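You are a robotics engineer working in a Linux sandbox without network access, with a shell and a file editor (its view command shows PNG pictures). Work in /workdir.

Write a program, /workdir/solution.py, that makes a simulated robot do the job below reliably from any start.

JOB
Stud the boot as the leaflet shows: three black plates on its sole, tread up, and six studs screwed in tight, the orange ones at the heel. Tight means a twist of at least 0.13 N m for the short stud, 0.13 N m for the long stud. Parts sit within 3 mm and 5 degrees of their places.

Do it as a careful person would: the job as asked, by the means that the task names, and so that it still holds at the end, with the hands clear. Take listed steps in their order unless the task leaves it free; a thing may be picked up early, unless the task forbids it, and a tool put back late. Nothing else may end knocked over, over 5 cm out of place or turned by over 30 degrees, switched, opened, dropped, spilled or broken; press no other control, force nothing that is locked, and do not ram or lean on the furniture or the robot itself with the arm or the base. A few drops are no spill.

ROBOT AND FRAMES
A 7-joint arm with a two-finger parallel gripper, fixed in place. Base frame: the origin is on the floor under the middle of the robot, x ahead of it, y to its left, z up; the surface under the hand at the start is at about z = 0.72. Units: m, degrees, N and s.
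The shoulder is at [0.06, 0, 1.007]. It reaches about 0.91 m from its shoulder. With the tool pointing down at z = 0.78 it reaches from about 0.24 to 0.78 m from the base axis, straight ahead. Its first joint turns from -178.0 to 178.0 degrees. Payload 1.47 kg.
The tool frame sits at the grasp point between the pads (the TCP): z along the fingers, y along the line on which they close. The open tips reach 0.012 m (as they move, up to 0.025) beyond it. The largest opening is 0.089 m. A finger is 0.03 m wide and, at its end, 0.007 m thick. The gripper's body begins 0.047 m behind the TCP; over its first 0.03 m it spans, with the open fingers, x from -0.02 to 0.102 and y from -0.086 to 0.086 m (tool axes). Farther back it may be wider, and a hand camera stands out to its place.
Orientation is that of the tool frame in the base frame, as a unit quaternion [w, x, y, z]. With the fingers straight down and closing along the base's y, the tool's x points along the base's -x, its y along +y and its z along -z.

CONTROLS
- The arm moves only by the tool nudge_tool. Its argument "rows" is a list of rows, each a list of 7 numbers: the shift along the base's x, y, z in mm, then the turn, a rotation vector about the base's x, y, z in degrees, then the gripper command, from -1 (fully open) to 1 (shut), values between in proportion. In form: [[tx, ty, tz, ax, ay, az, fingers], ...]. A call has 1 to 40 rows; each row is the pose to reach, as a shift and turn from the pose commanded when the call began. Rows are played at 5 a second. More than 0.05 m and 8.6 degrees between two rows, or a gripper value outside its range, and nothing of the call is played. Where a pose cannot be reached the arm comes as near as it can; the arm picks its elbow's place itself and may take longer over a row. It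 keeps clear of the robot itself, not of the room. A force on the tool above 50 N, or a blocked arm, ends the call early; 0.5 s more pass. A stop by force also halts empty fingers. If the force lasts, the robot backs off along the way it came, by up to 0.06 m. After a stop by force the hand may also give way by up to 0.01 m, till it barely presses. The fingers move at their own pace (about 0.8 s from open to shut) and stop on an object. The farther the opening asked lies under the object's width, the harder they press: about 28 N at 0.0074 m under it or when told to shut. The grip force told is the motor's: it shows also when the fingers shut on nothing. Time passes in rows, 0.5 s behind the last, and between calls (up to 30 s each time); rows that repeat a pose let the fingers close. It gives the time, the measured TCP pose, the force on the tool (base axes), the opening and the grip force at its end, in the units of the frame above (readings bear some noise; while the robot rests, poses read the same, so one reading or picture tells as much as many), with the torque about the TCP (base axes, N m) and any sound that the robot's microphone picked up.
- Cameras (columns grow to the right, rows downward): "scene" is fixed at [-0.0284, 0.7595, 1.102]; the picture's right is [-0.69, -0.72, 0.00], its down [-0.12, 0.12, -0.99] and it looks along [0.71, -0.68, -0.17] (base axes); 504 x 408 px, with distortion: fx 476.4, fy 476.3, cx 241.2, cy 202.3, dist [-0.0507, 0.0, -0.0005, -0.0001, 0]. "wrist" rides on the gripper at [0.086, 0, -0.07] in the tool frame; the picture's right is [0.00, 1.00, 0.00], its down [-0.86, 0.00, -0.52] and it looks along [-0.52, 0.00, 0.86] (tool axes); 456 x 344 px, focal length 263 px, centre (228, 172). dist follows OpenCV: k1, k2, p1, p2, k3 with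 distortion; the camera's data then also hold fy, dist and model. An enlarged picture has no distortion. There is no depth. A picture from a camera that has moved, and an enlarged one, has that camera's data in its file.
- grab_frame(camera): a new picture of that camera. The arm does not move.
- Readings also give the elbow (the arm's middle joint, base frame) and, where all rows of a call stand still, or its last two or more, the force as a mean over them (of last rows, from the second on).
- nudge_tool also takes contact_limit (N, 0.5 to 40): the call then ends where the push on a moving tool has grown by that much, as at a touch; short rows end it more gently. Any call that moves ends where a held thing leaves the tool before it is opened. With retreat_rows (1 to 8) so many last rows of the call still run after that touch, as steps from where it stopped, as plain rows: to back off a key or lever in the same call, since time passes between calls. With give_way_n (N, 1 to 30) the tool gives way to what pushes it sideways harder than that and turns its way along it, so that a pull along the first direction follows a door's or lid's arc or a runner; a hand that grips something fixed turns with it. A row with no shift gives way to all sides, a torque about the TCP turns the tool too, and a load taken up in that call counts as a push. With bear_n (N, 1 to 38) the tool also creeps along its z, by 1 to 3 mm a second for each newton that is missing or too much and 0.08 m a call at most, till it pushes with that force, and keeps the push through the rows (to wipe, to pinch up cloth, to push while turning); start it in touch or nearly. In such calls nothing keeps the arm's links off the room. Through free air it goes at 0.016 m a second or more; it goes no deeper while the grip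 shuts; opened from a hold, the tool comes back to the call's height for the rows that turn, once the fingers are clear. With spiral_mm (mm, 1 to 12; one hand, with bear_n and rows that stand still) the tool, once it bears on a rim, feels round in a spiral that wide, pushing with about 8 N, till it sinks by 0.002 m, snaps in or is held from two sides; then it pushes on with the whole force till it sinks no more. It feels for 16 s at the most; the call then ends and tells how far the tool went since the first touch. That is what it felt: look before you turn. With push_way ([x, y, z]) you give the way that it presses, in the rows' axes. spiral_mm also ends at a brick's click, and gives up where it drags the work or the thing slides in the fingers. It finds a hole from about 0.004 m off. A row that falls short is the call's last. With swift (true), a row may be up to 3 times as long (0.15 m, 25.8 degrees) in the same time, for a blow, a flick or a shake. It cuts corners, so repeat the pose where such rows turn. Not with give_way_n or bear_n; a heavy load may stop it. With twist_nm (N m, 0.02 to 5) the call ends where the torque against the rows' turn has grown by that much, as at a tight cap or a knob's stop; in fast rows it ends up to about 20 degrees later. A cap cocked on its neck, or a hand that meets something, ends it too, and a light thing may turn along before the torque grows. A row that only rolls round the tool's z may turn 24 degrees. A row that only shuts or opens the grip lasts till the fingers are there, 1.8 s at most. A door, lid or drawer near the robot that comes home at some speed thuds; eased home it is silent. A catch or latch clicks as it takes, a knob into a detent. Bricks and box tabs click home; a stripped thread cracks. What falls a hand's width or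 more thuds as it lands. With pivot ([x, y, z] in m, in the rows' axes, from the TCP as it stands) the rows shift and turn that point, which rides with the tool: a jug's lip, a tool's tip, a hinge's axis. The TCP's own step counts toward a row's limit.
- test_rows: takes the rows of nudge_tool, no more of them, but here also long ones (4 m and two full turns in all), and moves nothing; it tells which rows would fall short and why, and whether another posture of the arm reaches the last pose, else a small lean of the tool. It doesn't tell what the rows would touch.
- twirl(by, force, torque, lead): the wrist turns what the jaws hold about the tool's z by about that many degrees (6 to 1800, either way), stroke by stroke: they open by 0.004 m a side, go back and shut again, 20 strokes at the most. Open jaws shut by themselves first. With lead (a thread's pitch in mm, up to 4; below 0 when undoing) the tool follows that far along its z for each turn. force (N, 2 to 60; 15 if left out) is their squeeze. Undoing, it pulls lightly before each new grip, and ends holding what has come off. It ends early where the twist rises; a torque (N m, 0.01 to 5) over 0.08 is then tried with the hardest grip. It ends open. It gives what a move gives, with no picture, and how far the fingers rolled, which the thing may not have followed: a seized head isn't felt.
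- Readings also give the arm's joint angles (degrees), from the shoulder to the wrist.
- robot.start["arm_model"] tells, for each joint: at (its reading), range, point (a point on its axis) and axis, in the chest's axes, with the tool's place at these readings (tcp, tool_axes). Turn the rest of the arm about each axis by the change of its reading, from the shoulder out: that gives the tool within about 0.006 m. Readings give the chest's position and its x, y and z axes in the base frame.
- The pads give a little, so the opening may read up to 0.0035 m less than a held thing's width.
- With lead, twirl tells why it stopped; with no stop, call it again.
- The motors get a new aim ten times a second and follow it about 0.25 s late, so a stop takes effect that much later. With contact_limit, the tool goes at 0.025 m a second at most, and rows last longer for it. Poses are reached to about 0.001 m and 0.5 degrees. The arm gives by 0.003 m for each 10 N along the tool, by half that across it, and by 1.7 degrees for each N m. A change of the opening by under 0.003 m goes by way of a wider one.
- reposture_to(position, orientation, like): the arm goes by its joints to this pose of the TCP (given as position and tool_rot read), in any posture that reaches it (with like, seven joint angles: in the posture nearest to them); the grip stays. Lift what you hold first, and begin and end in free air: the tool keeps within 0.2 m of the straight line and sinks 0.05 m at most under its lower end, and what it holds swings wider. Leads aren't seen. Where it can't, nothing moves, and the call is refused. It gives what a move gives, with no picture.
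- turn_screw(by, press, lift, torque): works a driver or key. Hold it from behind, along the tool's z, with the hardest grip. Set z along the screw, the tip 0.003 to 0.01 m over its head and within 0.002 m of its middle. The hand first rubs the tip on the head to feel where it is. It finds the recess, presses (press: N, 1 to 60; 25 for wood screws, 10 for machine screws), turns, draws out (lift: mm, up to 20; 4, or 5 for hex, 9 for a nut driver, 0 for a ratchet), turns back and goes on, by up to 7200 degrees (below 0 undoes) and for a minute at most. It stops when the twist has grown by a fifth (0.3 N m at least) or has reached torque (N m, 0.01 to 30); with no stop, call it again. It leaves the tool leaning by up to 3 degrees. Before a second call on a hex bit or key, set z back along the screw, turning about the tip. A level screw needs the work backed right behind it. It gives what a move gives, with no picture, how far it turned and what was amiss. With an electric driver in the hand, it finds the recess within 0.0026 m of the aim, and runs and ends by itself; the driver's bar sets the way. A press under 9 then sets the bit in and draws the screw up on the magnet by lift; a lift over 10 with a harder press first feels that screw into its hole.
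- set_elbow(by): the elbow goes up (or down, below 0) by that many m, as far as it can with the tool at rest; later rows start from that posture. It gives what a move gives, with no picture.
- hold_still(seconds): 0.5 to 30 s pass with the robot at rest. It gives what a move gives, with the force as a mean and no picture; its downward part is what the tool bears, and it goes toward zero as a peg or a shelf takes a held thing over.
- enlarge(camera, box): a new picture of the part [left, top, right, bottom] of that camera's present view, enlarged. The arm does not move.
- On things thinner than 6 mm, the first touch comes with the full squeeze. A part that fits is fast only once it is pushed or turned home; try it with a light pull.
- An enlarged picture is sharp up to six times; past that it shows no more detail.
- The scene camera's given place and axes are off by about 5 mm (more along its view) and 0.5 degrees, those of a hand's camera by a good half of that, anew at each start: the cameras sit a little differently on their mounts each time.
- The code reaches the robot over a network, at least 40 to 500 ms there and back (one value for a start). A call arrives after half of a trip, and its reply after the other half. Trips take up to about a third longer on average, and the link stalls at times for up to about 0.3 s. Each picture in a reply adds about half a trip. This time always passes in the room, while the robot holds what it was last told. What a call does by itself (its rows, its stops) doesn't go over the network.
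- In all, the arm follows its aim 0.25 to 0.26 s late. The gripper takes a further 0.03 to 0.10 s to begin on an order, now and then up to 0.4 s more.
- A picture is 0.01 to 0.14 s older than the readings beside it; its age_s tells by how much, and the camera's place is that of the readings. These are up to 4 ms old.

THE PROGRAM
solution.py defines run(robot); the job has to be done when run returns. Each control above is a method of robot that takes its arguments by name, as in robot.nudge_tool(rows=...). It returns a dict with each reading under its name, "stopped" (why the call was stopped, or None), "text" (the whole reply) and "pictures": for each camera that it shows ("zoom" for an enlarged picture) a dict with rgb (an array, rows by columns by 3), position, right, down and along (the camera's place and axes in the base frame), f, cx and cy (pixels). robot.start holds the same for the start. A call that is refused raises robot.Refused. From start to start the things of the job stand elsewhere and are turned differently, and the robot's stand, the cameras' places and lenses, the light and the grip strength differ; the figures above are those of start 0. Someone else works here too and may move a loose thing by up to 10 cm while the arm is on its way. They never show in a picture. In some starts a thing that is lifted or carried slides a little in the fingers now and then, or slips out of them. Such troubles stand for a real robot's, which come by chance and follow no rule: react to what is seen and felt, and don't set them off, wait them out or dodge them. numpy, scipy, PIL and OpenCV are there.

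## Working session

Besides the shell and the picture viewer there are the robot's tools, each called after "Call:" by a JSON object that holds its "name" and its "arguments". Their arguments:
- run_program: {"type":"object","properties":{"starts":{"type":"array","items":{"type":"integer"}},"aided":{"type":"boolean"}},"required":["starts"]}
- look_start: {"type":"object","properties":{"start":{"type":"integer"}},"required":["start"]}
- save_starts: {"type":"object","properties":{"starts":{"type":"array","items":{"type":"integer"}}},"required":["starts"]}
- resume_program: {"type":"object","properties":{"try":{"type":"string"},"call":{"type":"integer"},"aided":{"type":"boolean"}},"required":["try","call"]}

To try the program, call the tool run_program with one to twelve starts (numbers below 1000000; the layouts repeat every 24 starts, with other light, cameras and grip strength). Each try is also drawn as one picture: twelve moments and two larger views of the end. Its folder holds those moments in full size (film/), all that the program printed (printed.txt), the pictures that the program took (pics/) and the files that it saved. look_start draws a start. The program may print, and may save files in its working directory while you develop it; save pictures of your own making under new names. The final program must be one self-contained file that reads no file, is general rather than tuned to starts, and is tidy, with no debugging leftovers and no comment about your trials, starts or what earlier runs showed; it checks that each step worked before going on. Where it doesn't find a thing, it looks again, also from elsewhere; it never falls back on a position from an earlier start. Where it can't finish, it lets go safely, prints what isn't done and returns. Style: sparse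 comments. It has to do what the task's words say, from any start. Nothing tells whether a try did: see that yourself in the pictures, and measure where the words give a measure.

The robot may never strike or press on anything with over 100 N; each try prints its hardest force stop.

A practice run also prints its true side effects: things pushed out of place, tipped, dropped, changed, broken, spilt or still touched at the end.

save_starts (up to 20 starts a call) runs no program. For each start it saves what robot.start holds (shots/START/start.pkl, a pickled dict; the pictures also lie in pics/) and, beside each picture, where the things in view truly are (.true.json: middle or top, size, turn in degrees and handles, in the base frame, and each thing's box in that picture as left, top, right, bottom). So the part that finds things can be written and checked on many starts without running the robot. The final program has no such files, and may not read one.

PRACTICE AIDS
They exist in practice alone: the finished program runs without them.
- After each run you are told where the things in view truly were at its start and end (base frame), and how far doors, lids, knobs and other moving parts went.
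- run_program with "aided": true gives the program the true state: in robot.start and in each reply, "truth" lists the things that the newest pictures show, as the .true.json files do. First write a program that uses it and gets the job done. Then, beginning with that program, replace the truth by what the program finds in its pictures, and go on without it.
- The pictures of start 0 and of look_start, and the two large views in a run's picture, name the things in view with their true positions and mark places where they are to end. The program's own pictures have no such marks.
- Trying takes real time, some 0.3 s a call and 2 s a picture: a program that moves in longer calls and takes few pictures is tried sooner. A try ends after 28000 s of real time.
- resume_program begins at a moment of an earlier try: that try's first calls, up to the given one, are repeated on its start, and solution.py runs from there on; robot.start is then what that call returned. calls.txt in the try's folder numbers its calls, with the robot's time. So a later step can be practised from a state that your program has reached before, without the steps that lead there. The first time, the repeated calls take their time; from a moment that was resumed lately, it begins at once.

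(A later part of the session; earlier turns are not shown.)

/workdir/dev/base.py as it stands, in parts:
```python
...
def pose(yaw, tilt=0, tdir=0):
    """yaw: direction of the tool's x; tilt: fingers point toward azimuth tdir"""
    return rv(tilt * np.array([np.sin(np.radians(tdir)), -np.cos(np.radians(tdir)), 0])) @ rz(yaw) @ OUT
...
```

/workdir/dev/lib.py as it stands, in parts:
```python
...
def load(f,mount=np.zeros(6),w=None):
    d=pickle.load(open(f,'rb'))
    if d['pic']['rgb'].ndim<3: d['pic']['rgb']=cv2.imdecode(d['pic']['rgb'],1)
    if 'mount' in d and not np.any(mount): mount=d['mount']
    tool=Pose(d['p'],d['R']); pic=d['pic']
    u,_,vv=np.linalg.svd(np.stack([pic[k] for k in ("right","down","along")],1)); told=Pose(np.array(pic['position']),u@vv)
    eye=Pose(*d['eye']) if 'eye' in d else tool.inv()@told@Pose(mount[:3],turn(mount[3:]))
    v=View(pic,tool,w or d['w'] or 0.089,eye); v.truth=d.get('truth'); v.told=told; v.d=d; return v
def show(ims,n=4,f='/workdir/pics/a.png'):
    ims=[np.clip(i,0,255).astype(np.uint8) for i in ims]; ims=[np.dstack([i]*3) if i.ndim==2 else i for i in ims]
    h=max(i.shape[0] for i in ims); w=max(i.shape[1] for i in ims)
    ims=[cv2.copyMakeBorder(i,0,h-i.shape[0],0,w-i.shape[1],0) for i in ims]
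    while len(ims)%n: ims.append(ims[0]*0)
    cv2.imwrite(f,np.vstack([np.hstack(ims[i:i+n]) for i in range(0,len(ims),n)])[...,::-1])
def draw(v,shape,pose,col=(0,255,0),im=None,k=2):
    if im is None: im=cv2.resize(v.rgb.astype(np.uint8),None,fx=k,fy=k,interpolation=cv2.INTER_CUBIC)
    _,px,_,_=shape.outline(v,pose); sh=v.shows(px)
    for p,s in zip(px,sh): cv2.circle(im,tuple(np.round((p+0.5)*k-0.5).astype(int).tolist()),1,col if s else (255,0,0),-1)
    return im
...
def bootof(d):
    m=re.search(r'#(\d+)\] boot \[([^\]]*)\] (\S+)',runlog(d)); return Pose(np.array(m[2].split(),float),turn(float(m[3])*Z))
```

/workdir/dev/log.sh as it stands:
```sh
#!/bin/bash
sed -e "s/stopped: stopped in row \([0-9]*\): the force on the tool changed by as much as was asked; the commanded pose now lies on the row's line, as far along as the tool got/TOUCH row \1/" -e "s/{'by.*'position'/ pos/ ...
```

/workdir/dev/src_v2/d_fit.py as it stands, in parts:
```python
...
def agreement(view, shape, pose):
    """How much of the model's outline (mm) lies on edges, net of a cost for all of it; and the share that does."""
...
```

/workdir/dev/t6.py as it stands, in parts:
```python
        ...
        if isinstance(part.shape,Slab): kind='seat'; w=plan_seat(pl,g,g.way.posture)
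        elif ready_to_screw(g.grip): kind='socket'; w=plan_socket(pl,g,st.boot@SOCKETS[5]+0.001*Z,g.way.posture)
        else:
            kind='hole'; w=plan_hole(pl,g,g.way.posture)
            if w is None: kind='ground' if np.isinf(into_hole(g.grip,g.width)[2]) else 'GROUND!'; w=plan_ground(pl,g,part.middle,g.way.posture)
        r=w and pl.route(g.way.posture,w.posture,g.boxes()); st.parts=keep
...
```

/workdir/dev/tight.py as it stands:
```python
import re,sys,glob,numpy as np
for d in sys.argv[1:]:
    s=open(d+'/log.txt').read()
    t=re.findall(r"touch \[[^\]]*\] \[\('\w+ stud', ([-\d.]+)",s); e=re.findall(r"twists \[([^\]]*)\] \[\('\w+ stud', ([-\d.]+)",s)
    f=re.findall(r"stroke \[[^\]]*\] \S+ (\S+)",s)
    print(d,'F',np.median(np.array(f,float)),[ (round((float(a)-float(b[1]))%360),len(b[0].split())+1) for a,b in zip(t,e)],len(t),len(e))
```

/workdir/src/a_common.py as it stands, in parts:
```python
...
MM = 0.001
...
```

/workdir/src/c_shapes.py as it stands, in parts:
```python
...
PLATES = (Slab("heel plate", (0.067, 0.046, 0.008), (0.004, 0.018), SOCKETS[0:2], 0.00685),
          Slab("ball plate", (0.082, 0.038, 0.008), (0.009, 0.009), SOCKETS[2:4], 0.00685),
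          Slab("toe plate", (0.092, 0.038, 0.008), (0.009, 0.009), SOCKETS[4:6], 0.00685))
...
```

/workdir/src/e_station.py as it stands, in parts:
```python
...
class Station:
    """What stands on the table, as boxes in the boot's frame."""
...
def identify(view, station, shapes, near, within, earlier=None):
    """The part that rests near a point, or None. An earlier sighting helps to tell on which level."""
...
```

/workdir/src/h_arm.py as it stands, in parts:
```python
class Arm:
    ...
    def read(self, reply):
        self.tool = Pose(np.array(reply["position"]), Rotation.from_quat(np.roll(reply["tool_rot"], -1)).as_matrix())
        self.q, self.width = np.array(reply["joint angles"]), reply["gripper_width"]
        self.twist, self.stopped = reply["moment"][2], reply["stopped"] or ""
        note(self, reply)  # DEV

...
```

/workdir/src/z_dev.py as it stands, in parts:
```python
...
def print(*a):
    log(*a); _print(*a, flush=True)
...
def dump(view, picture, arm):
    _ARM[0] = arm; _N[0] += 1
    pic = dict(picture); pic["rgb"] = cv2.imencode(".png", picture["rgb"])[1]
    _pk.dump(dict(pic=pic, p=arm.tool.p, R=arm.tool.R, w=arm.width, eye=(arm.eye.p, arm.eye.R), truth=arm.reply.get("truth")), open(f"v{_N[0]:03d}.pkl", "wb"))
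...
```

```bash
cd /workdir; sed -i 's/plan_socket(pl,g,st.boot@SOCKETS\[5\]+0.001\*Z,g.way.posture)/plan_socket(pl,g,g.way.posture,st.boot@SOCKETS[5])/; s/plan_ground(pl,g,part.middle,g.way.posture)/plan_ground(pl,g,g.way.posture)/' dev/t6.py; python3 dev/t6.py 5 9 10 | cut -c1-170
```

```text
start 5 [ 0.605 -0.03   0.72 ]
  toe plate  t  0 [-75 240  25] c 1.2 w38 play4 lean  0 slant   0 [ 24  21   0 117   0  42 -64] 2 seat (0, array([-10,  16,   0,  98,   0,  66, -10])) 2 0.4s 0.4s
  heel plate t  0 [  5 245  25] c 1.2 w46 play4 lean  0 slant   0 [ 21  33   0  98   0  49 -72] 2 seat (0, array([ 8, 16,  0, 98,  0, 66,  8])) 2 0.7s 0.3s
  ball plate t  0 [ 85 238  25] c 1.2 w38 play4 lean  0 slant   0 [ 18  48   0  72   0  60 -72] 1 seat (0, array([-5, 15,  0, 99,  0, 66, -5])) 2 0.7s 0.2s
  short stud t  0 [ -50 -210   28] c 1.5 w17 play4 lean  0 slant   0 [-27  27   0 108   0  46 -28] 2 socket (0, array([-10,  21,   0,  89,   0,  69,  -1])) 2 1.4s 0.3s
  short stud t  0 [  12 -210   28] c 1.5 w17 play4 lean  0 slant   0 [-25  37   0  90   0  53 -42] 2 socket (0, array([-10,  21,   0,  89,   0,  69,  -1])) 2 1.3s 0.3s
  short stud t  0 [  51 -330   22] c 1.6 w17 play4 lean  0 slant   0 [-31  57   0  56   0  67 -63] 1 socket (0, array([-10,  21,   0,  89,   0,  69,  -1])) 2 1.7s 0.2s
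  short stud t  0 [ 174 -229   11] c 7.4 w17 play4 lean 15 slant  15 [-21  65   0  48   7  54 -26] 1 hole (15, array([-34,  28,  -1, 107,  22,  40, -81])) 1 1.6s 0.2s
  long stud  t  0 [ -11 -313   25] c 4.1 w17 play2 lean  0 slant   0 [-33  41   0  83   0  55 -39] 1 socket (0, array([-10,  21,   0,  89,   0,  69,  -1])) 2 1.5s 0.2s
  long stud  t  0 [ 117 -161   25] c 1.6 w17 play4 lean  0 slant   0 [-16  55   0  60   0  65 -22] 2 socket (0, array([-10,  21,   0,  89,   0,  69,  -1])) 2 1.5s 0.4s
start 9 [0.605 0.22  0.72 ]
  toe plate  t  0 [-75 240  25] c 1.2 w38 play4 lean  0 slant   0 [ 44  46   0  75   0  59 -44] 2 seat (0, array([16, 18,  0, 94,  0, 67, 16])) 2 0.4s 0.5s
  heel plate t  0 [  5 245  25] c 1.4 w46 play4 lean 10 slant  10 [ 38  57   0  58  10  60 -60] 2 seat (10, array([32, 25,  0, 87, -6, 60, 35])) 2 0.7s 0.3s
  ball plate t  0 [ 85 238  25] c 3.8 w82 play4 lean 25 slant  25 [ 40  68   1  45 -22  50  52] 2 seat (25, array([ 30,  33,   0,  74, -22,  86, 123])) 2 0.7s 0.4s
  short stud t 90 [ -37 -172   19] c13.6 w20 play4 lean 25 slant-115 [  1  18  -2 125  43  37  74] 2 ground (25, array([ 38,  12,  -2, 137,  50,  32,  67])) 3 0.4s 0.6s
  short stud t  0 [   6 -162   22] c 8.2 w17 play4 lean 30 slant -30 [-4 43 -1 82 24 76 41] 2 hole (30, array([-8, 42,  0, 84, 24, 75, 41])) 1 1.2s 0.3s
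  short stud t  0 [  12 -272   28] c 1.5 w17 play4 lean  0 slant   0 [ -5  27   0 106   0  47  21] 1 socket (0, array([15, 24,  0, 86,  0, 71,  1])) 2 1.6s 0.2s
  short stud t  0 [  75 -305   22] c 7.7 w20 play4 lean  0 slant  -0 [-9 40  0 86  0 54 83] 1 hole (0, array([  0,  19,   0, 121,   0,  40,  60])) 1 1.3s 0.2s
  long stud  t  0 [-122 -265   25] c 1.8 w17 play4 lean  0 slant  -0 [ -6   7   0 138   0  36  48] 1 socket (0, array([15, 24,  0, 86,  0, 71,  1])) 2 1.8s 0.3s
  long stud  t  0 [ 124 -199   25] c 1.6 w17 play4 lean  0 slant   0 [ 2 49  0 70  0 61  8] 1 socket (0, array([15, 24,  0, 86,  0, 71,  1])) 2 1.8s 0.2s
start 10 [0.605 0.22  0.72 ]
  toe plate  t  0 [-75 240  25] c 1.2 w38 play4 lean  0 slant   0 [ 44  46   0  75   0  59 -44] 2 seat (0, array([16, 18,  0, 95,  0, 67, 16])) 2 0.4s 0.4s
  heel plate t  0 [  5 245  25] c 1.4 w46 play4 lean 10 slant  10 [ 38  57   0  58  10  60 -60] 2 seat (10, array([32, 25,  0, 87, -6, 60, 35])) 2 0.7s 0.3s
  ball plate t  0 [ 85 238  25] c 3.8 w82 play4 lean 25 slant  25 [ 40  68   1  45 -22  50  52] 2 seat (25, array([ 30,  33,   0,  74, -22,  86, 123])) 2 0.7s 0.4s
  short stud t  0 [-156 -156   11] c 8.2 w20 play4 lean  5 slant  -5 [  8   3  -1 145   0  38  -3] 2 hole (5, array([  1,  19,   0, 119,   0,  47,   1])) 2 1.3s 0.4s
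  short stud t 90 [  -3 -172   19] c13.4 w20 play4 lean 25 slant-115 [ -3  30  -1 105  30  56  58] 2 ground (25, array([ 38,  12,  -2, 137,  50,  32,  67])) 4 0.4s 1.0s
  short stud t 90 [ -13 -308   19] c 8.9 w20 play4 lean  5 slant  85 [-12  25   0 111   7  44  82] 1 hole (74, array([ -21,   67,    0,   59,   43,  116, -145])) 2 0.4s 0
  short stud t  0 [  74 -272   28] c 1.5 w17 play4 lean  0 slant   0 [-5 38  0 88  0 54  4] 1 socket (0, array([15, 24,  0, 86,  0, 71,  1])) 2 1.6s 0.2s
  long stud  t  0 [-139 -283   25] c 2.1 w17 play4 lean  0 slant   0 [ -9   4   0 141   0  35 -40] 1 socket (0, array([15, 24,  0, 86,  0, 71,  1])) 2 1.6s 0.2s
  long stud  t  0 [  75 -175   25] c 7.1 w17 play4 lean 10 slant -10 [ 1 39  0 87 13 55 78] 1 hole (10, array([ -1,  20,   0, 117,  12,  48,  50])) 2 1.4s 0.3s
```

Call:
{"name": "run_program", "arguments": {"starts": [60,61,62,63,64,65,66,67,68,69,70,71], "aided": true}}

```text
start 60: the program ran to its end; ended at 1499 s after 549 calls; force stops 0; side effects: none; picture: runs/019_start60/film.png
truly, at the start (base frame, m): toe plate middle [0.53, 0.36, 0.746], turned -2.0 degrees; heel plate middle [0.61, 0.366, 0.746], turned 3.0 degrees; ball plate middle [0.69, 0.358, 0.746], turned 0.0 degrees; short stud middle [0.465, -0.133, 0.742], turned -136.0 degrees; short stud middle [0.615, -0.05, 0.742], turned 88.0 degrees; short stud middle [0.561, -0.189, 0.739], turned 97.0 degrees; short stud middle [0.709, -0.196, 0.742], turned 85.0 degrees; long stud middle [0.501, -0.187, 0.745], turned -33.0 degrees; long stud middle [0.659, -0.047, 0.74], turned 95.0 degrees
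truly, at the end (base frame, m): toe plate middle [0.602, 0.051, 0.902], turned -90.0 degrees; heel plate middle [0.605, 0.222, 0.902], turned -91.0 degrees; ball plate middle [0.605, 0.102, 0.902], turned 89.0 degrees; short stud middle [0.629, 0.102, 0.911], turned -108.0 degrees; short stud middle [0.574, 0.052, 0.911], turned 128.0 degrees; short stud middle [0.63, 0.051, 0.911], turned -53.0 degrees; short stud middle [0.581, 0.102, 0.911], turned 74.0 degrees; long stud middle [0.584, 0.222, 0.913], turned -40.0 degrees; long stud middle [0.627, 0.222, 0.913], turned 137.0 degrees; boot on its last middle [0.605, 0.12, 0.818], turned -90.0 degrees; boot stud work board middle [0.605, 0.12, 0.731], turned -90.0 degrees
Done: heel plate.
Done: ball plate.
Done: toe plate.
Done: stud 1 of the heel plate, 0.40 N m.
Done: stud 2 of the heel plate, 0.39 N m.
Done: stud 1 of the ball plate, 0.34 N m.
Done: stud 2 of the ball plate, 0.31 N m.
Done: stud 1 of the toe plate, 0.31 N m.
Done: stud 2 of the toe plate, 0.33 N m.

start 61: the program ran to its end; ended at 1683 s after 621 calls; force stops 0; side effects: none; picture: runs/019_start61/film.png
truly, at the start (base frame, m): toe plate middle [0.53, 0.26, 0.746], turned -2.0 degrees; heel plate middle [0.61, 0.265, 0.746], turned 3.0 degrees; short stud middle [0.518, -0.212, 0.739], turned -92.0 degrees; short stud middle [0.617, -0.19, 0.748], turned -73.0 degrees; short stud middle [0.672, -0.349, 0.731], turned 34.0 degrees; short stud middle [0.736, -0.332, 0.731], turned -51.0 degrees; long stud middle [0.596, -0.385, 0.729], turned 11.0 degrees; long stud middle [0.804, -0.157, 0.729], turned 100.0 degrees
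truly, at the end (base frame, m): toe plate middle [0.603, -0.049, 0.902], turned -90.0 degrees; heel plate middle [0.606, 0.122, 0.902], turned -91.0 degrees; ball plate middle [0.606, 0.002, 0.902], turned -90.0 degrees; short stud middle [0.631, -0.049, 0.911], turned -178.0 degrees; short stud middle [0.582, 0.002, 0.911], turned -52.0 degrees; short stud middle [0.63, 0.002, 0.911], turned 26.0 degrees; short stud middle [0.575, -0.048, 0.911], turned 1.0 degrees; long stud middle [0.585, 0.122, 0.913], turned -44.0 degrees; long stud middle [0.628, 0.122, 0.913], turned 12.0 degrees; boot on its last middle [0.606, 0.02, 0.818], turned -90.0 degrees; boot stud work board middle [0.605, 0.02, 0.731], turned -90.0 degrees
Done: heel plate.
Done: ball plate.
Done: toe plate.
Done: stud 1 of the heel plate, 0.31 N m.
Done: stud 2 of the heel plate, 0.32 N m.
Done: stud 1 of the ball plate, 0.29 N m.
Done: stud 2 of the ball plate, 0.33 N m.
Done: stud 1 of the toe plate, 0.33 N m.
Done: stud 2 of the toe plate, 0.27 N m.

start 62: the program ran to its end; ended at 1624 s after 627 calls; force stops 0; side effects: none; picture: runs/019_start62/film.png
truly, at the start (base frame, m): toe plate middle [0.53, 0.46, 0.746], turned -2.0 degrees; heel plate middle [0.61, 0.466, 0.746], turned 3.0 degrees; ball plate middle [0.69, 0.458, 0.746], turned 0.0 degrees; short stud middle [0.522, 0.002, 0.742], turned -94.0 degrees; short stud middle [0.647, 0.047, 0.739], turned 169.0 degrees; short stud middle [0.632, -0.155, 0.731], turned 89.0 degrees; short stud middle [0.739, -0.112, 0.742], turned 129.0 degrees; long stud middle [0.562, -0.139, 0.734], turned -139.0 degrees; long stud middle [0.732, 0.012, 0.745], turned -113.0 degrees; yellow duster middle [0.535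, -0.348, 0.74]
truly, at the end (base frame, m): toe plate middle [0.603, 0.151, 0.902], turned 90.0 degrees; heel plate middle [0.605, 0.322, 0.902], turned -91.0 degrees; ball plate middle [0.605, 0.202, 0.902], turned -91.0 degrees; short stud middle [0.629, 0.202, 0.911], turned -96.0 degrees; short stud middle [0.63, 0.151, 0.911], turned 76.0 degrees; short stud middle [0.574, 0.152, 0.911], turned 75.0 degrees; short stud middle [0.581, 0.202, 0.911], turned 146.0 degrees; long stud middle [0.627, 0.322, 0.913], turned -33.0 degrees; long stud middle [0.584, 0.322, 0.913], turned -88.0 degrees; boot on its last middle [0.605, 0.22, 0.818], turned -90.0 degrees; boot stud work board middle [0.605, 0.22, 0.731], turned -90.0 degrees
Done: heel plate.
Done: ball plate.
Done: toe plate.
Done: stud 1 of the heel plate, 0.30 N m.
Done: stud 2 of the heel plate, 0.32 N m.
Done: stud 1 of the ball plate, 0.33 N m.
Done: stud 2 of the ball plate, 0.30 N m.
Done: stud 1 of the toe plate, 0.26 N m.
Done: stud 2 of the toe plate, 0.29 N m.

start 63: the program ran to its end; ended at 1790 s after 575 calls; force stops 0; side effects: none; picture: runs/019_start63/film.png
truly, at the start (base frame, m): toe plate middle [0.53, 0.21, 0.746], turned -2.0 degrees; heel plate middle [0.61, 0.215, 0.746], turned 3.0 degrees; ball plate middle [0.69, 0.208, 0.746], turned 0.0 degrees; short stud middle [0.498, -0.225, 0.742], turned 157.0 degrees; short stud middle [0.554, -0.208, 0.742], turned -16.0 degrees; short stud middle [0.616, -0.427, 0.729], turned 174.0 degrees; short stud middle [0.65, -0.405, 0.731], turned 29.0 degrees; long stud middle [0.465, -0.268, 0.745], turned -12.0 degrees; long stud middle [0.679, -0.24, 0.75], turned -5.0 degrees; boot on its last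 middle [0.605, -0.03, 0.818], turned -90.0 degrees
truly, at the end (base frame, m): toe plate middle [0.603, -0.099, 0.902], turned -90.0 degrees; heel plate middle [0.605, 0.072, 0.902], turned -91.0 degrees; ball plate middle [0.605, -0.048, 0.902], turned -91.0 degrees; short stud middle [0.581, -0.048, 0.911], turned 120.0 degrees; short stud middle [0.629, -0.048, 0.911], turned 1.0 degrees; short stud middle [0.574, -0.098, 0.911], turned -65.0 degrees; short stud middle [0.63, -0.098, 0.911], turned 174.0 degrees; long stud middle [0.584, 0.073, 0.913], turned -53.0 degrees; long stud middle [0.627, 0.072, 0.913], turned 5.0 degrees; boot on its last middle [0.605, -0.03, 0.818], turned -90.0 degrees; boot stud work board middle [0.605, -0.03, 0.731], turned -90.0 degrees
Done: heel plate.
Done: ball plate.
Done: toe plate.
Done: stud 1 of the heel plate, 0.41 N m.
Done: stud 2 of the heel plate, 0.38 N m.
Done: stud 1 of the ball plate, 0.31 N m.
Done: stud 2 of the ball plate, 0.33 N m.
Done: stud 1 of the toe plate, 0.30 N m.
Done: stud 2 of the toe plate, 0.30 N m.

start 64: the program ran to its end; ended at 1732 s after 596 calls; force stops 0; side effects: none; picture: runs/019_start64/film.png
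truly, at the start (base frame, m): toe plate middle [0.53, 0.46, 0.746], turned -2.0 degrees; heel plate middle [0.61, 0.465, 0.746], turned 3.0 degrees; ball plate middle [0.69, 0.458, 0.746], turned 0.0 degrees; short stud middle [0.519, -0.005, 0.742], turned 17.0 degrees; short stud middle [0.621, 0.039, 0.742], turned 156.0 degrees; short stud middle [0.638, -0.09, 0.739], turned 161.0 degrees; short stud middle [0.749, -0.119, 0.742], turned 117.0 degrees; long stud middle [0.549, -0.096, 0.74], turned -165.0 degrees; long stud middle [0.778, 0.049, 0.729], turned 153.0 degrees
truly, at the end (base frame, m): toe plate middle [0.602, 0.151, 0.902], turned 90.0 degrees; heel plate middle [0.605, 0.322, 0.902], turned -91.0 degrees; ball plate middle [0.605, 0.202, 0.902], turned -91.0 degrees; short stud middle [0.629, 0.202, 0.911], turned 25.0 degrees; short stud middle [0.574, 0.152, 0.911], turned -105.0 degrees; short stud middle [0.63, 0.152, 0.911], turned -106.0 degrees; short stud middle [0.581, 0.202, 0.911], turned 146.0 degrees; long stud middle [0.584, 0.323, 0.913], turned -27.0 degrees; long stud middle [0.627, 0.322, 0.913], turned 149.0 degrees; boot on its last middle [0.605, 0.22, 0.818], turned -90.0 degrees; boot stud work board middle [0.605, 0.22, 0.731], turned -90.0 degrees
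Done: heel plate.
Done: ball plate.
Done: toe plate.
Done: stud 1 of the heel plate, 0.35 N m.
Done: stud 2 of the heel plate, 0.32 N m.
Done: stud 1 of the ball plate, 0.29 N m.
Done: stud 2 of the ball plate, 0.29 N m.
Done: stud 1 of the toe plate, 0.28 N m.
Done: stud 2 of the toe plate, 0.29 N m.

start 65: the program ran to its end; ended at 1604 s after 572 calls; force stops 0; side effects: none; picture: runs/019_start65/film.png
truly, at the start (base frame, m): toe plate middle [0.53, 0.26, 0.746], turned -2.0 degrees; heel plate middle [0.61, 0.265, 0.746], turned 3.0 degrees; ball plate middle [0.69, 0.258, 0.746], turned 0.0 degrees; short stud middle [0.577, -0.154, 0.739], turned -11.0 degrees; short stud middle [0.617, -0.19, 0.748], turned -73.0 degrees; short stud middle [0.617, -0.252, 0.748], turned -56.0 degrees; short stud middle [0.721, -0.269, 0.742], turned -69.0 degrees; long stud middle [0.57, -0.284, 0.745], turned 35.0 degrees; long stud middle [0.747, -0.11, 0.745], turned -64.0 degrees
truly, at the end (base frame, m): toe plate middle [0.602, -0.049, 0.902], turned -90.0 degrees; heel plate middle [0.605, 0.122, 0.902], turned -91.0 degrees; ball plate middle [0.605, 0.002, 0.902], turned -91.0 degrees; short stud middle [0.63, -0.049, 0.911], turned 178.0 degrees; short stud middle [0.581, 0.002, 0.911], turned -51.0 degrees; short stud middle [0.629, 0.002, 0.911], turned -53.0 degrees; short stud middle [0.574, -0.048, 0.911], turned 178.0 degrees; long stud middle [0.627, 0.122, 0.913], turned 74.0 degrees; long stud middle [0.584, 0.123, 0.913], turned -44.0 degrees; boot on its last middle [0.605, 0.02, 0.818], turned -90.0 degrees; boot stud work board middle [0.605, 0.02, 0.731], turned -90.0 degrees
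Done: heel plate.
Done: ball plate.
Done: toe plate.
Done: stud 1 of the heel plate, 0.31 N m.
Done: stud 2 of the heel plate, 0.29 N m.
Done: stud 1 of the ball plate, 0.29 N m.
Done: stud 2 of the ball plate, 0.26 N m.
Done: stud 1 of the toe plate, 0.30 N m.
Done: stud 2 of the toe plate, 0.26 N m.

start 66: the program ran to its end; ended at 256 s after 113 calls; force stops 0; side effects: none; picture: runs/019_start66/film.png
truly, at the start (base frame, m): toe plate middle [0.53, 0.46, 0.746], turned -2.0 degrees; heel plate middle [0.61, 0.465, 0.746], turned 3.0 degrees; ball plate middle [0.69, 0.458, 0.746], turned 0.0 degrees; short stud middle [0.506, 0.002, 0.742], turned 72.0 degrees; short stud middle [0.616, 0.047, 0.739], turned 99.0 degrees; short stud middle [0.604, -0.146, 0.731], turned -78.0 degrees; short stud middle [0.731, -0.104, 0.742], turned -74.0 degrees; long stud middle [0.551, -0.161, 0.734], turned 168.0 degrees; long stud middle [0.682, 0.039, 0.745], turned 156.0 degrees; boot on its last middle [0.605, 0.22, 0.818], turned -90.0 degrees
truly, at the end (base frame, m): toe plate middle [0.53, 0.46, 0.746], turned -2.0 degrees; heel plate middle [0.632, 0.437, 0.743], turned -24.0 degrees; ball plate middle [0.69, 0.458, 0.746], turned 0.0 degrees; short stud middle [0.506, 0.002, 0.742], turned 72.0 degrees; short stud middle [0.616, 0.047, 0.739], turned 98.0 degrees; short stud middle [0.604, -0.146, 0.731], turned -78.0 degrees; short stud middle [0.731, -0.104, 0.742], turned -74.0 degrees; long stud middle [0.551, -0.161, 0.734], turned 168.0 degrees; long stud middle [0.682, 0.039, 0.745], turned 156.0 degrees; boot on its last middle [0.605, 0.22, 0.818], turned -90.0 degrees; boot stud work board middle [0.605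, 0.22, 0.731], turned -90.0 degrees
Trouble: the heel plate slipped out
Trouble: no heel plate can be gripped
Trouble: no heel plate can be gripped
Trouble: no heel plate can be gripped
Trouble: no heel plate can be gripped
Trouble: no heel plate can be gripped
Trouble: no heel plate can be gripped
Not done: heel plate.
Not done: ball plate.
Not done: toe plate.
Not done: stud 1 of the heel plate.
Not done: stud 2 of the heel plate.
Not done: stud 1 of the ball plate.
Not done: stud 2 of the ball plate.
Not done: stud 1 of the toe plate.
Not done: stud 2 of the toe plate.

start 67: the program ran to its end; ended at 1540 s after 574 calls; force stops 0; side effects: none; picture: runs/019_start67/film.png
truly, at the start (base frame, m): toe plate middle [0.53, 0.46, 0.746], turned -2.0 degrees; heel plate middle [0.61, 0.466, 0.746], turned 3.0 degrees; ball plate middle [0.69, 0.458, 0.746], turned 0.0 degrees; short stud middle [0.555, 0.01, 0.748], turned -90.0 degrees; short stud middle [0.617, 0.044, 0.742], turned -167.0 degrees; short stud middle [0.655, -0.088, 0.739], turned 12.0 degrees; short stud middle [0.777, -0.062, 0.731], turned 35.0 degrees; long stud middle [0.592, -0.13, 0.734], turned -149.0 degrees; long stud middle [0.747, 0.06, 0.745], turned 141.0 degrees
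truly, at the end (base frame, m): toe plate middle [0.603, 0.151, 0.902], turned 90.0 degrees; heel plate middle [0.606, 0.322, 0.902], turned -91.0 degrees; ball plate middle [0.605, 0.202, 0.902], turned -91.0 degrees; short stud middle [0.581, 0.202, 0.911], turned -35.0 degrees; short stud middle [0.574, 0.152, 0.911], turned -108.0 degrees; short stud middle [0.63, 0.151, 0.911], turned 73.0 degrees; short stud middle [0.629, 0.202, 0.911], turned 23.0 degrees; long stud middle [0.628, 0.322, 0.913], turned -93.0 degrees; long stud middle [0.585, 0.322, 0.913], turned 89.0 degrees; boot on its last middle [0.605, 0.22, 0.818], turned -91.0 degrees; boot stud work board middle [0.605, 0.22, 0.731], turned -90.0 degrees
Done: heel plate.
Done: ball plate.
Done: toe plate.
Done: stud 1 of the heel plate, 0.35 N m.
Done: stud 2 of the heel plate, 0.32 N m.
Done: stud 1 of the ball plate, 0.28 N m.
Done: stud 2 of the ball plate, 0.31 N m.
Done: stud 1 of the toe plate, 0.29 N m.
Done: stud 2 of the toe plate, 0.32 N m.

start 68: the program ran to its end; ended at 1715 s after 608 calls; force stops 0; side effects: none; picture: runs/019_start68/film.png
truly, at the start (base frame, m): toe plate middle [0.53, 0.26, 0.746], turned -2.0 degrees; heel plate middle [0.61, 0.265, 0.746], turned 3.0 degrees; ball plate middle [0.69, 0.258, 0.746], turned 0.0 degrees; short stud middle [0.48, -0.206, 0.742], turned 159.0 degrees; short stud middle [0.576, -0.152, 0.739], turned 179.0 degrees; short stud middle [0.588, -0.316, 0.742], turned -58.0 degrees; short stud middle [0.719, -0.227, 0.742], turned 148.0 degrees; long stud middle [0.516, -0.33, 0.734], turned 92.0 degrees; long stud middle [0.692, -0.156, 0.745], turned -54.0 degrees
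truly, at the end (base frame, m): toe plate middle [0.603, -0.049, 0.902], turned -90.0 degrees; heel plate middle [0.605, 0.122, 0.902], turned -91.0 degrees; ball plate middle [0.606, 0.002, 0.902], turned -90.0 degrees; short stud middle [0.629, 0.002, 0.911], turned 126.0 degrees; short stud middle [0.631, -0.048, 0.911], turned 1.0 degrees; short stud middle [0.581, 0.002, 0.911], turned -54.0 degrees; short stud middle [0.575, -0.048, 0.911], turned 123.0 degrees; long stud middle [0.627, 0.122, 0.913], turned 132.0 degrees; long stud middle [0.584, 0.122, 0.913], turned 14.0 degrees; boot on its last middle [0.605, 0.02, 0.818], turned -90.0 degrees; boot stud work board middle [0.605, 0.02, 0.731], turned -90.0 degrees
Done: heel plate.
Done: ball plate.
Done: toe plate.
Done: stud 1 of the heel plate, 0.35 N m.
Done: stud 2 of the heel plate, 0.33 N m.
Done: stud 1 of the ball plate, 0.32 N m.
Done: stud 2 of the ball plate, 0.31 N m.
Done: stud 1 of the toe plate, 0.30 N m.
Done: stud 2 of the toe plate, 0.29 N m.

start 69: the program ran to its end; ended at 1525 s after 512 calls; force stops 0; side effects: none; picture: runs/019_start69/film.png
truly, at the start (base frame, m): toe plate middle [0.53, 0.26, 0.746], turned -2.0 degrees; heel plate middle [0.61, 0.265, 0.746], turned 3.0 degrees; ball plate middle [0.69, 0.258, 0.746], turned 0.0 degrees; short stud middle [0.448, -0.219, 0.731], turned 43.0 degrees; short stud middle [0.617, -0.19, 0.748], turned -73.0 degrees; short stud middle [0.623, -0.281, 0.742], turned -20.0 degrees; short stud middle [0.649, -0.349, 0.731], turned 89.0 degrees; long stud middle [0.555, -0.309, 0.745], turned 4.0 degrees; long stud middle [0.679, -0.19, 0.75], turned -5.0 degrees
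truly, at the end (base frame, m): toe plate middle [0.603, -0.049, 0.902], turned -90.0 degrees; heel plate middle [0.605, 0.123, 0.902], turned -91.0 degrees; ball plate middle [0.605, 0.002, 0.902], turned -90.0 degrees; short stud middle [0.63, -0.048, 0.911], turned -2.0 degrees; short stud middle [0.581, 0.002, 0.911], turned -54.0 degrees; short stud middle [0.574, -0.048, 0.911], turned -1.0 degrees; short stud middle [0.629, 0.002, 0.911], turned 64.0 degrees; long stud middle [0.584, 0.123, 0.913], turned -50.0 degrees; long stud middle [0.627, 0.122, 0.913], turned 9.0 degrees; boot on its last middle [0.605, 0.02, 0.818], turned -90.0 degrees; boot stud work board middle [0.605, 0.02, 0.731], turned -90.0 degrees
Done: heel plate.
Done: ball plate.
Done: toe plate.
Done: stud 1 of the heel plate, 0.36 N m.
Done: stud 2 of the heel plate, 0.38 N m.
Done: stud 1 of the ball plate, 0.34 N m.
Done: stud 2 of the ball plate, 0.35 N m.
Done: stud 1 of the toe plate, 0.30 N m.
Done: stud 2 of the toe plate, 0.33 N m.

start 70: the program ran to its end; ended at 1541 s after 557 calls; force stops 0; side effects: none; picture: runs/019_start70/film.png
truly, at the start (base frame, m): toe plate middle [0.53, 0.26, 0.746], turned -2.0 degrees; heel plate middle [0.61, 0.265, 0.746], turned 3.0 degrees; ball plate middle [0.69, 0.258, 0.746], turned 0.0 degrees; short stud middle [0.541, -0.15, 0.742], turned -83.0 degrees; short stud middle [0.617, -0.19, 0.748], turned -73.0 degrees; short stud middle [0.609, -0.29, 0.742], turned -70.0 degrees; short stud middle [0.689, -0.293, 0.742], turned 63.0 degrees; long stud middle [0.544, -0.297, 0.74], turned 88.0 degrees; long stud middle [0.766, -0.176, 0.734], turned -108.0 degrees; boot on its last middle [0.605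, 0.02, 0.818], turned -90.0 degrees
truly, at the end (base frame, m): toe plate middle [0.603, -0.049, 0.902], turned -90.0 degrees; heel plate middle [0.605, 0.122, 0.902], turned -91.0 degrees; ball plate middle [0.605, 0.002, 0.902], turned -90.0 degrees; short stud middle [0.63, -0.049, 0.911], turned 1.0 degrees; short stud middle [0.581, 0.002, 0.911], turned -53.0 degrees; short stud middle [0.574, -0.049, 0.911], turned 2.0 degrees; short stud middle [0.629, 0.002, 0.911], turned 125.0 degrees; long stud middle [0.627, 0.122, 0.913], turned -48.0 degrees; long stud middle [0.584, 0.122, 0.913], turned -106.0 degrees; boot on its last middle [0.605, 0.02, 0.818], turned -90.0 degrees; boot stud work board middle [0.605, 0.02, 0.731], turned -90.0 degrees
Done: heel plate.
Done: ball plate.
Done: toe plate.
Done: stud 1 of the heel plate, 0.33 N m.
Done: stud 2 of the heel plate, 0.34 N m.
Done: stud 1 of the ball plate, 0.34 N m.
Done: stud 2 of the ball plate, 0.39 N m.
Done: stud 1 of the toe plate, 0.29 N m.
Done: stud 2 of the toe plate, 0.32 N m.

start 71: the program ran to its end; ended at 1721 s after 572 calls; force stops 0; side effects: none; picture: runs/019_start71/film.png
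truly, at the start (base frame, m): toe plate middle [0.53, 0.16, 0.746], turned -2.0 degrees; heel plate middle [0.61, 0.165, 0.746], turned 3.0 degrees; ball plate middle [0.69, 0.158, 0.746], turned 0.0 degrees; short stud middle [0.445, -0.309, 0.728], turned -75.0 degrees; short stud middle [0.596, -0.252, 0.739], turned -81.0 degrees; short stud middle [0.594, -0.414, 0.742], turned 40.0 degrees; short stud middle [0.658, -0.393, 0.742], turned 49.0 degrees; long stud middle [0.505, -0.436, 0.734], turned 27.0 degrees; long stud middle [0.668, -0.25, 0.745], turned 115.0 degrees
truly, at the end (base frame, m): toe plate middle [0.603, -0.149, 0.902], turned -90.0 degrees; heel plate middle [0.606, 0.022, 0.902], turned -91.0 degrees; ball plate middle [0.605, -0.098, 0.902], turned -91.0 degrees; short stud middle [0.575, -0.148, 0.911], turned 115.0 degrees; short stud middle [0.631, -0.148, 0.911], turned -8.0 degrees; short stud middle [0.581, -0.098, 0.911], turned 59.0 degrees; short stud middle [0.629, -0.098, 0.911], turned 119.0 degrees; long stud middle [0.584, 0.023, 0.913], turned 66.0 degrees; long stud middle [0.627, 0.022, 0.913], turned -175.0 degrees; boot on its last middle [0.605, -0.08, 0.818], turned -90.0 degrees; boot stud work board middle [0.605, -0.08, 0.731], turned -90.0 degrees
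Done: heel plate.
Done: ball plate.
Done: toe plate.
Done: stud 1 of the heel plate, 0.31 N m.
Done: stud 2 of the heel plate, 0.32 N m.
Done: stud 1 of the ball plate, 0.27 N m.
Done: stud 2 of the ball plate, 0.28 N m.
Done: stud 1 of the toe plate, 0.29 N m.
Done: stud 2 of the toe plate, 0.27 N m.
```

```bash
cd /workdir; python3 dev/tight.py runs/019_* 2>/dev/null; bash dev/log.sh runs/019_start66 | head -60; for d in runs/019_*; do echo == $d; bash dev/log.sh $d | grep -E "Trouble|no way|REFUSED|in hand None|ring False"; done
```

```text
runs/019_start60 F 28.05 [(31, 2), (33, 2), (26, 2), (27, 2), (27, 2), (27, 2)] 6 6
runs/019_start61 F 27.9 [(27, 2), (29, 2), (23, 2), (4, 2), (24, 2), (23, 2)] 6 6
runs/019_start62 F 28.0 [(27, 2), (30, 2), (23, 2), (24, 2), (30, 2), (28, 2)] 6 6
runs/019_start63 F 27.95 [(30, 2), (32, 2), (25, 2), (25, 2), (25, 2), (27, 2)] 6 6
runs/019_start64 F 28.1 [(28, 2), (29, 2), (23, 2), (23, 2), (29, 2), (29, 2)] 6 6
runs/019_start65 F 25.9 [(26, 2), (28, 2), (22, 2), (23, 2), (27, 2), (27, 2)] 6 6
runs/019_start66 F nan [] 0 0
runs/019_start67 F 28.1 [(30, 2), (30, 2), (24, 2), (25, 2), (33, 2), (31, 2)] 6 6
runs/019_start68 F 27.95 [(29, 2), (30, 2), (24, 2), (85, 2), (23, 2), (25, 2)] 6 6
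runs/019_start69 F 27.95 [(32, 2), (32, 2), (24, 2), (27, 2), (26, 2), (28, 2)] 6 6
runs/019_start70 F 27.6 [(29, 2), (30, 2), (25, 2), (25, 2), (24, 2), (25, 2)] 6 6
runs/019_start71 F 24.85 [(26, 2), (28, 2), (21, 2), (22, 2), (21, 2), (25, 2)] 6 6
[ 42 #10] calibration [-2. -1.09 3.39 -0.26 -0.13 0.12 -0.51 2.14 -0.38 -0.51] 0.32 0.22
[ 42 #10] boot [0.6052 0.2202 0.7196] -0.01 8
[ 52 #11] block [ 0. 0.3 -0.3] [430.84 0.88]
[ 61 #13] inspect [-73.5 246. 25. ] ('toe plate', 0, [-74.8, 239.7, 25. ]), 88)
[ 61 #14] inspect [ 84.5 238. 25. ] ('ball plate', 0, [ 85.4, 237.7, 25. ]), 90)
[ 61 #15] inspect [ 6.5 244. 25. ] ('heel plate', 0, [ 4.8, 244.4, 27. ]), 93)
[ 61 #15] grasp heel plate t0 [ 4.8 244.4 27. ] cost 1.5 w46 play 4.5 slant 10 lean 10 z 1.4 [ 38. 57. -0. 57. 10. 61. -60.]
[ 74 #16] inspect [ 4.8 244.4 27. ] ('heel plate', 0, [ 4.5, 244.8, 25. ]), 93)
[ 74 #16] grasp heel plate t0 [ 4.5 244.8 25. ] cost 0.7 w46 play 4.5 slant 10 lean 10 z 1.4 [ 38. 57. -0. 58. 10. 60. -60.]
[ 82 #16] settle [ 0.3 -0.2 -0.1] 0.31
[ 85 #16] at grasp [ 0.3 0. -0.2] width 0.046
[ 88 #17] in hand [ 0.3 -0.3 -0.5] [-0.6 0.1 -0. ] [168.31 0.84] 0.046
[ 88 #17] carry seat [ -3.9 101.6 203.7] 10 [32. 25. 0. 87. -6. 59. 35.]
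[ 92 #17] stopped: the held thing left the tool; the commanded pose is now the measured o [-0.6, 0.0, -0.3]
[ 92 #17] sound/odd: ['heard: thud']
[ 92 #17] Trouble: the heel plate slipped out
[ 98 #18] inspect [ -25. -125. 190.] None
[ 98 #19] inspect [-25. -75. 190.] None
[ 98 #20] inspect [-25. -25. 190.] None
[ 98 #21] inspect [-25. 25. 190.] None
[ 98 #22] inspect [-25. 75. 190.] None
[ 98 #23] inspect [-25. 125. 190.] None
[ 98 #24] inspect [ 25. -125. 190.] None
[ 98 #25] inspect [ 25. -75. 190.] None
[ 98 #26] inspect [ 25. -25. 190.] None
[ 98 #27] inspect [ 25. 25. 190.] None
[ 98 #28] inspect [ 25. 75. 190.] None
[ 98 #29] inspect [ 25. 125. 190.] None
[ 148 #31] inspect [ 26.1 214.6 25. ] ('heel plate', 18, [ 27.4, 217.3, 22. ]), 67)
[ 148 #32] inspect [-73.9 246.6 25. ] ('toe plate', 0, [-74.7, 240.1, 25. ]), 88)
[ 148 #33] inspect [ 82.1 236.6 25. ] ('ball plate', 0, [ 85.6, 238.2, 25. ]), 90)
[ 148 #33] Trouble: no heel plate can be gripped
[ 168 #35] inspect [ 26.1 214.6 25. ] ('heel plate', 18, [ 27.3, 217.3, 22. ]), 67)
[ 168 #36] inspect [-73.9 246.6 25. ] ('toe plate', 0, [-74.7, 240.1, 25. ]), 88)
[ 168 #37] inspect [ 82.1 236.6 25. ] ('ball plate', 0, [ 85.7, 238.1, 25. ]), 90)
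[ 168 #37] Trouble: no heel plate can be gripped
[ 185 #39] inspect [ 26.1 214.6 25. ] ('heel plate', 18, [ 27.3, 217.3, 22. ]), 67)
[ 185 #40] inspect [-73.9 246.6 25. ] ('toe plate', 0, [-74.7, 240.1, 25. ]), 88)
[ 185 #41] inspect [ 82.1 236.6 25. ] ('ball plate', 0, [ 85.6, 238.2, 25. ]), 90)
[ 185 #41] Trouble: no heel plate can be gripped
[ 204 #43] inspect [ 26.1 214.6 25. ] ('heel plate', 18, [ 27.3, 217.3, 22. ]), 67)
[ 204 #44] inspect [-73.9 246.6 25. ] ('toe plate', 0, [-74.7, 240. , 25. ]), 88)
[ 204 #45] inspect [ 82.1 236.6 25. ] ('ball plate', 0, [ 85.7, 238.1, 25. ]), 90)
[ 204 #45] Trouble: no heel plate can be gripped
[ 222 #47] inspect [ 26.1 214.6 25. ] ('heel plate', 18, [ 27.3, 217.3, 22. ]), 67)
[ 222 #48] inspect [-73.9 246.6 25. ] ('toe plate', 0, [-74.7, 240.1, 25. ]), 88)
[ 222 #49] inspect [ 82.1 236.6 25. ] ('ball plate', 0, [ 85.7, 238.1, 25. ]), 90)
[ 222 #49] Trouble: no heel plate can be gripped
[ 239 #51] inspect [ 26.1 214.5 25. ] ('heel plate', 18, [ 27.3, 217.2, 22. ]), 67)
[ 239 #52] inspect [-73.9 246.5 25. ] ('toe plate', 0, [-74.7, 240. , 25. ]), 88)
[ 239 #53] inspect [ 82.1 236.5 25. ] ('ball plate', 0, [ 85.7, 238.1, 25. ]), 90)
[ 239 #53] Trouble: no heel plate can be gripped
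[ 256 #53] Not done: heel plate.
[ 256 #53] Not done: ball plate.
[ 256 #53] Not done: toe plate.
[ 256 #53] Not done: stud 1 of the heel plate.
[ 256 #53] Not done: stud 2 of the heel plate.
[ 256 #53] Not done: stud 1 of the ball plate.
[ 256 #53] Not done: stud 2 of the ball plate.
[ 256 #53] Not done: stud 1 of the toe plate.
== runs/019_start60
[ 1281 #86] REFUSED [-22. 27. -2. 108. 7. 48. 55.] [ -39. 60. -0. 61. 45. 113. -144.]
== runs/019_start61
== runs/019_start62
[ 1143 #83] REFUSED [ -5. -8. -11. 150. 16. 36. 56.] [ -21. 69. -0. 56. 43. 117. -144.]
== runs/019_start63
== runs/019_start64
[ 233 #36] REFUSED [-15. 22. -2. 114. 16. 50. 54.] [ -30. 50. -0. 81. 50. 103. -147.]
[ 1507 #94] REFUSED [-11. 32. -1. 101. 8. 47. 92.] [ -27. 61. -0. 58. 43. 116. -145.]
== runs/019_start65
== runs/019_start66
[ 92 #17] Trouble: the heel plate slipped out
[ 148 #33] Trouble: no heel plate can be gripped
[ 168 #37] Trouble: no heel plate can be gripped
[ 185 #41] Trouble: no heel plate can be gripped
[ 204 #45] Trouble: no heel plate can be gripped
[ 222 #49] Trouble: no heel plate can be gripped
[ 239 #53] Trouble: no heel plate can be gripped
== runs/019_start67
== runs/019_start68
== runs/019_start69
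== runs/019_start70
[ 410 #48] REFUSED [-36. 36. -1. 93. 13. 59. 49.] [ -52. 50. -0. 81. 56. 98. -144.]
== runs/019_start71
```

View /workdir/runs/019_start66/film.png

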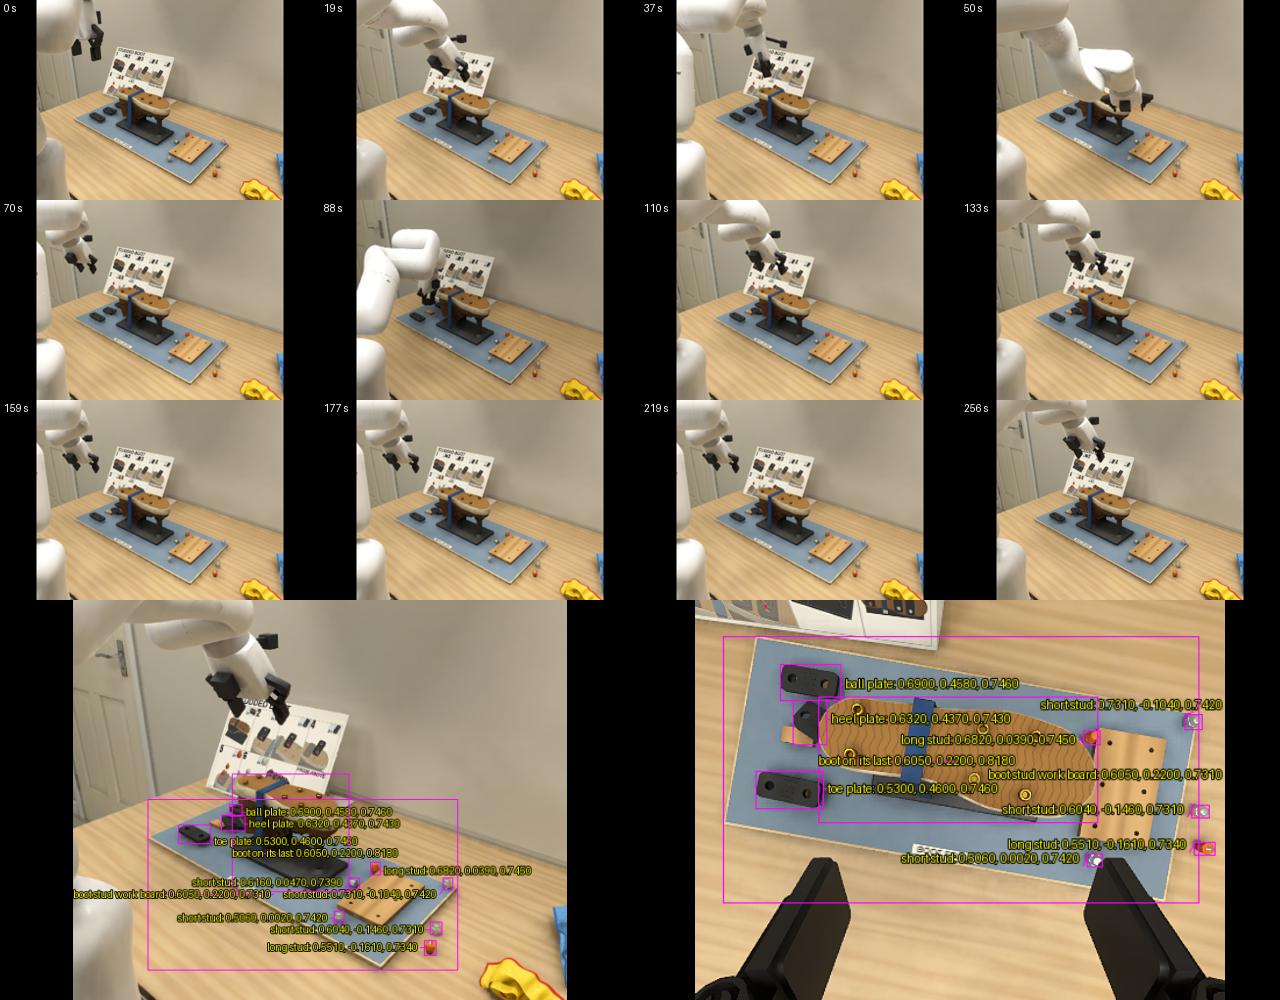

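```bash
cd /workdir; cat > /tmp/a.py <<'EOF'
exec(open('/workdir/dev/lib.py').read())
d='runs/019_start66'; boot=bootof(d); st=Station(boot)
v=load(d+'/v031.pkl'); s=identify(v,st,PLATES,boot@(np.array([26.1,214.6,25])*MM),0.025)
print(s.pose, agreement(v,s.shape,s.pose),[t for t in v.truth if 'heel' in t['name']])
show([cv2.resize(v.rgb,None,fx=2,fy=2)*1.6,draw(v,s.shape,s.pose)],2)
pickle.dump((s.pose.p,s.pose.R),open('/tmp/p66.pkl','wb'))
EOF
python3 /tmp/a.py
```

```text
Pose(p=array([0.6316, 0.438 , 0.7378]), R=array([[ 0.3981, -0.8756,  0.2734],
       [ 0.9173,  0.3774, -0.1269],
       [ 0.0079,  0.3013,  0.9535]])) (246.03846555735507, 0.9192374366794044) [{'name': 'heel plate', 'centre': [0.632, 0.437, 0.743], 'size': [0.046, 0.067, 0.01], 'yaw': -24.0, 'tilt': 18, 'foot_top_z': [0.731, 0.755]}]
```

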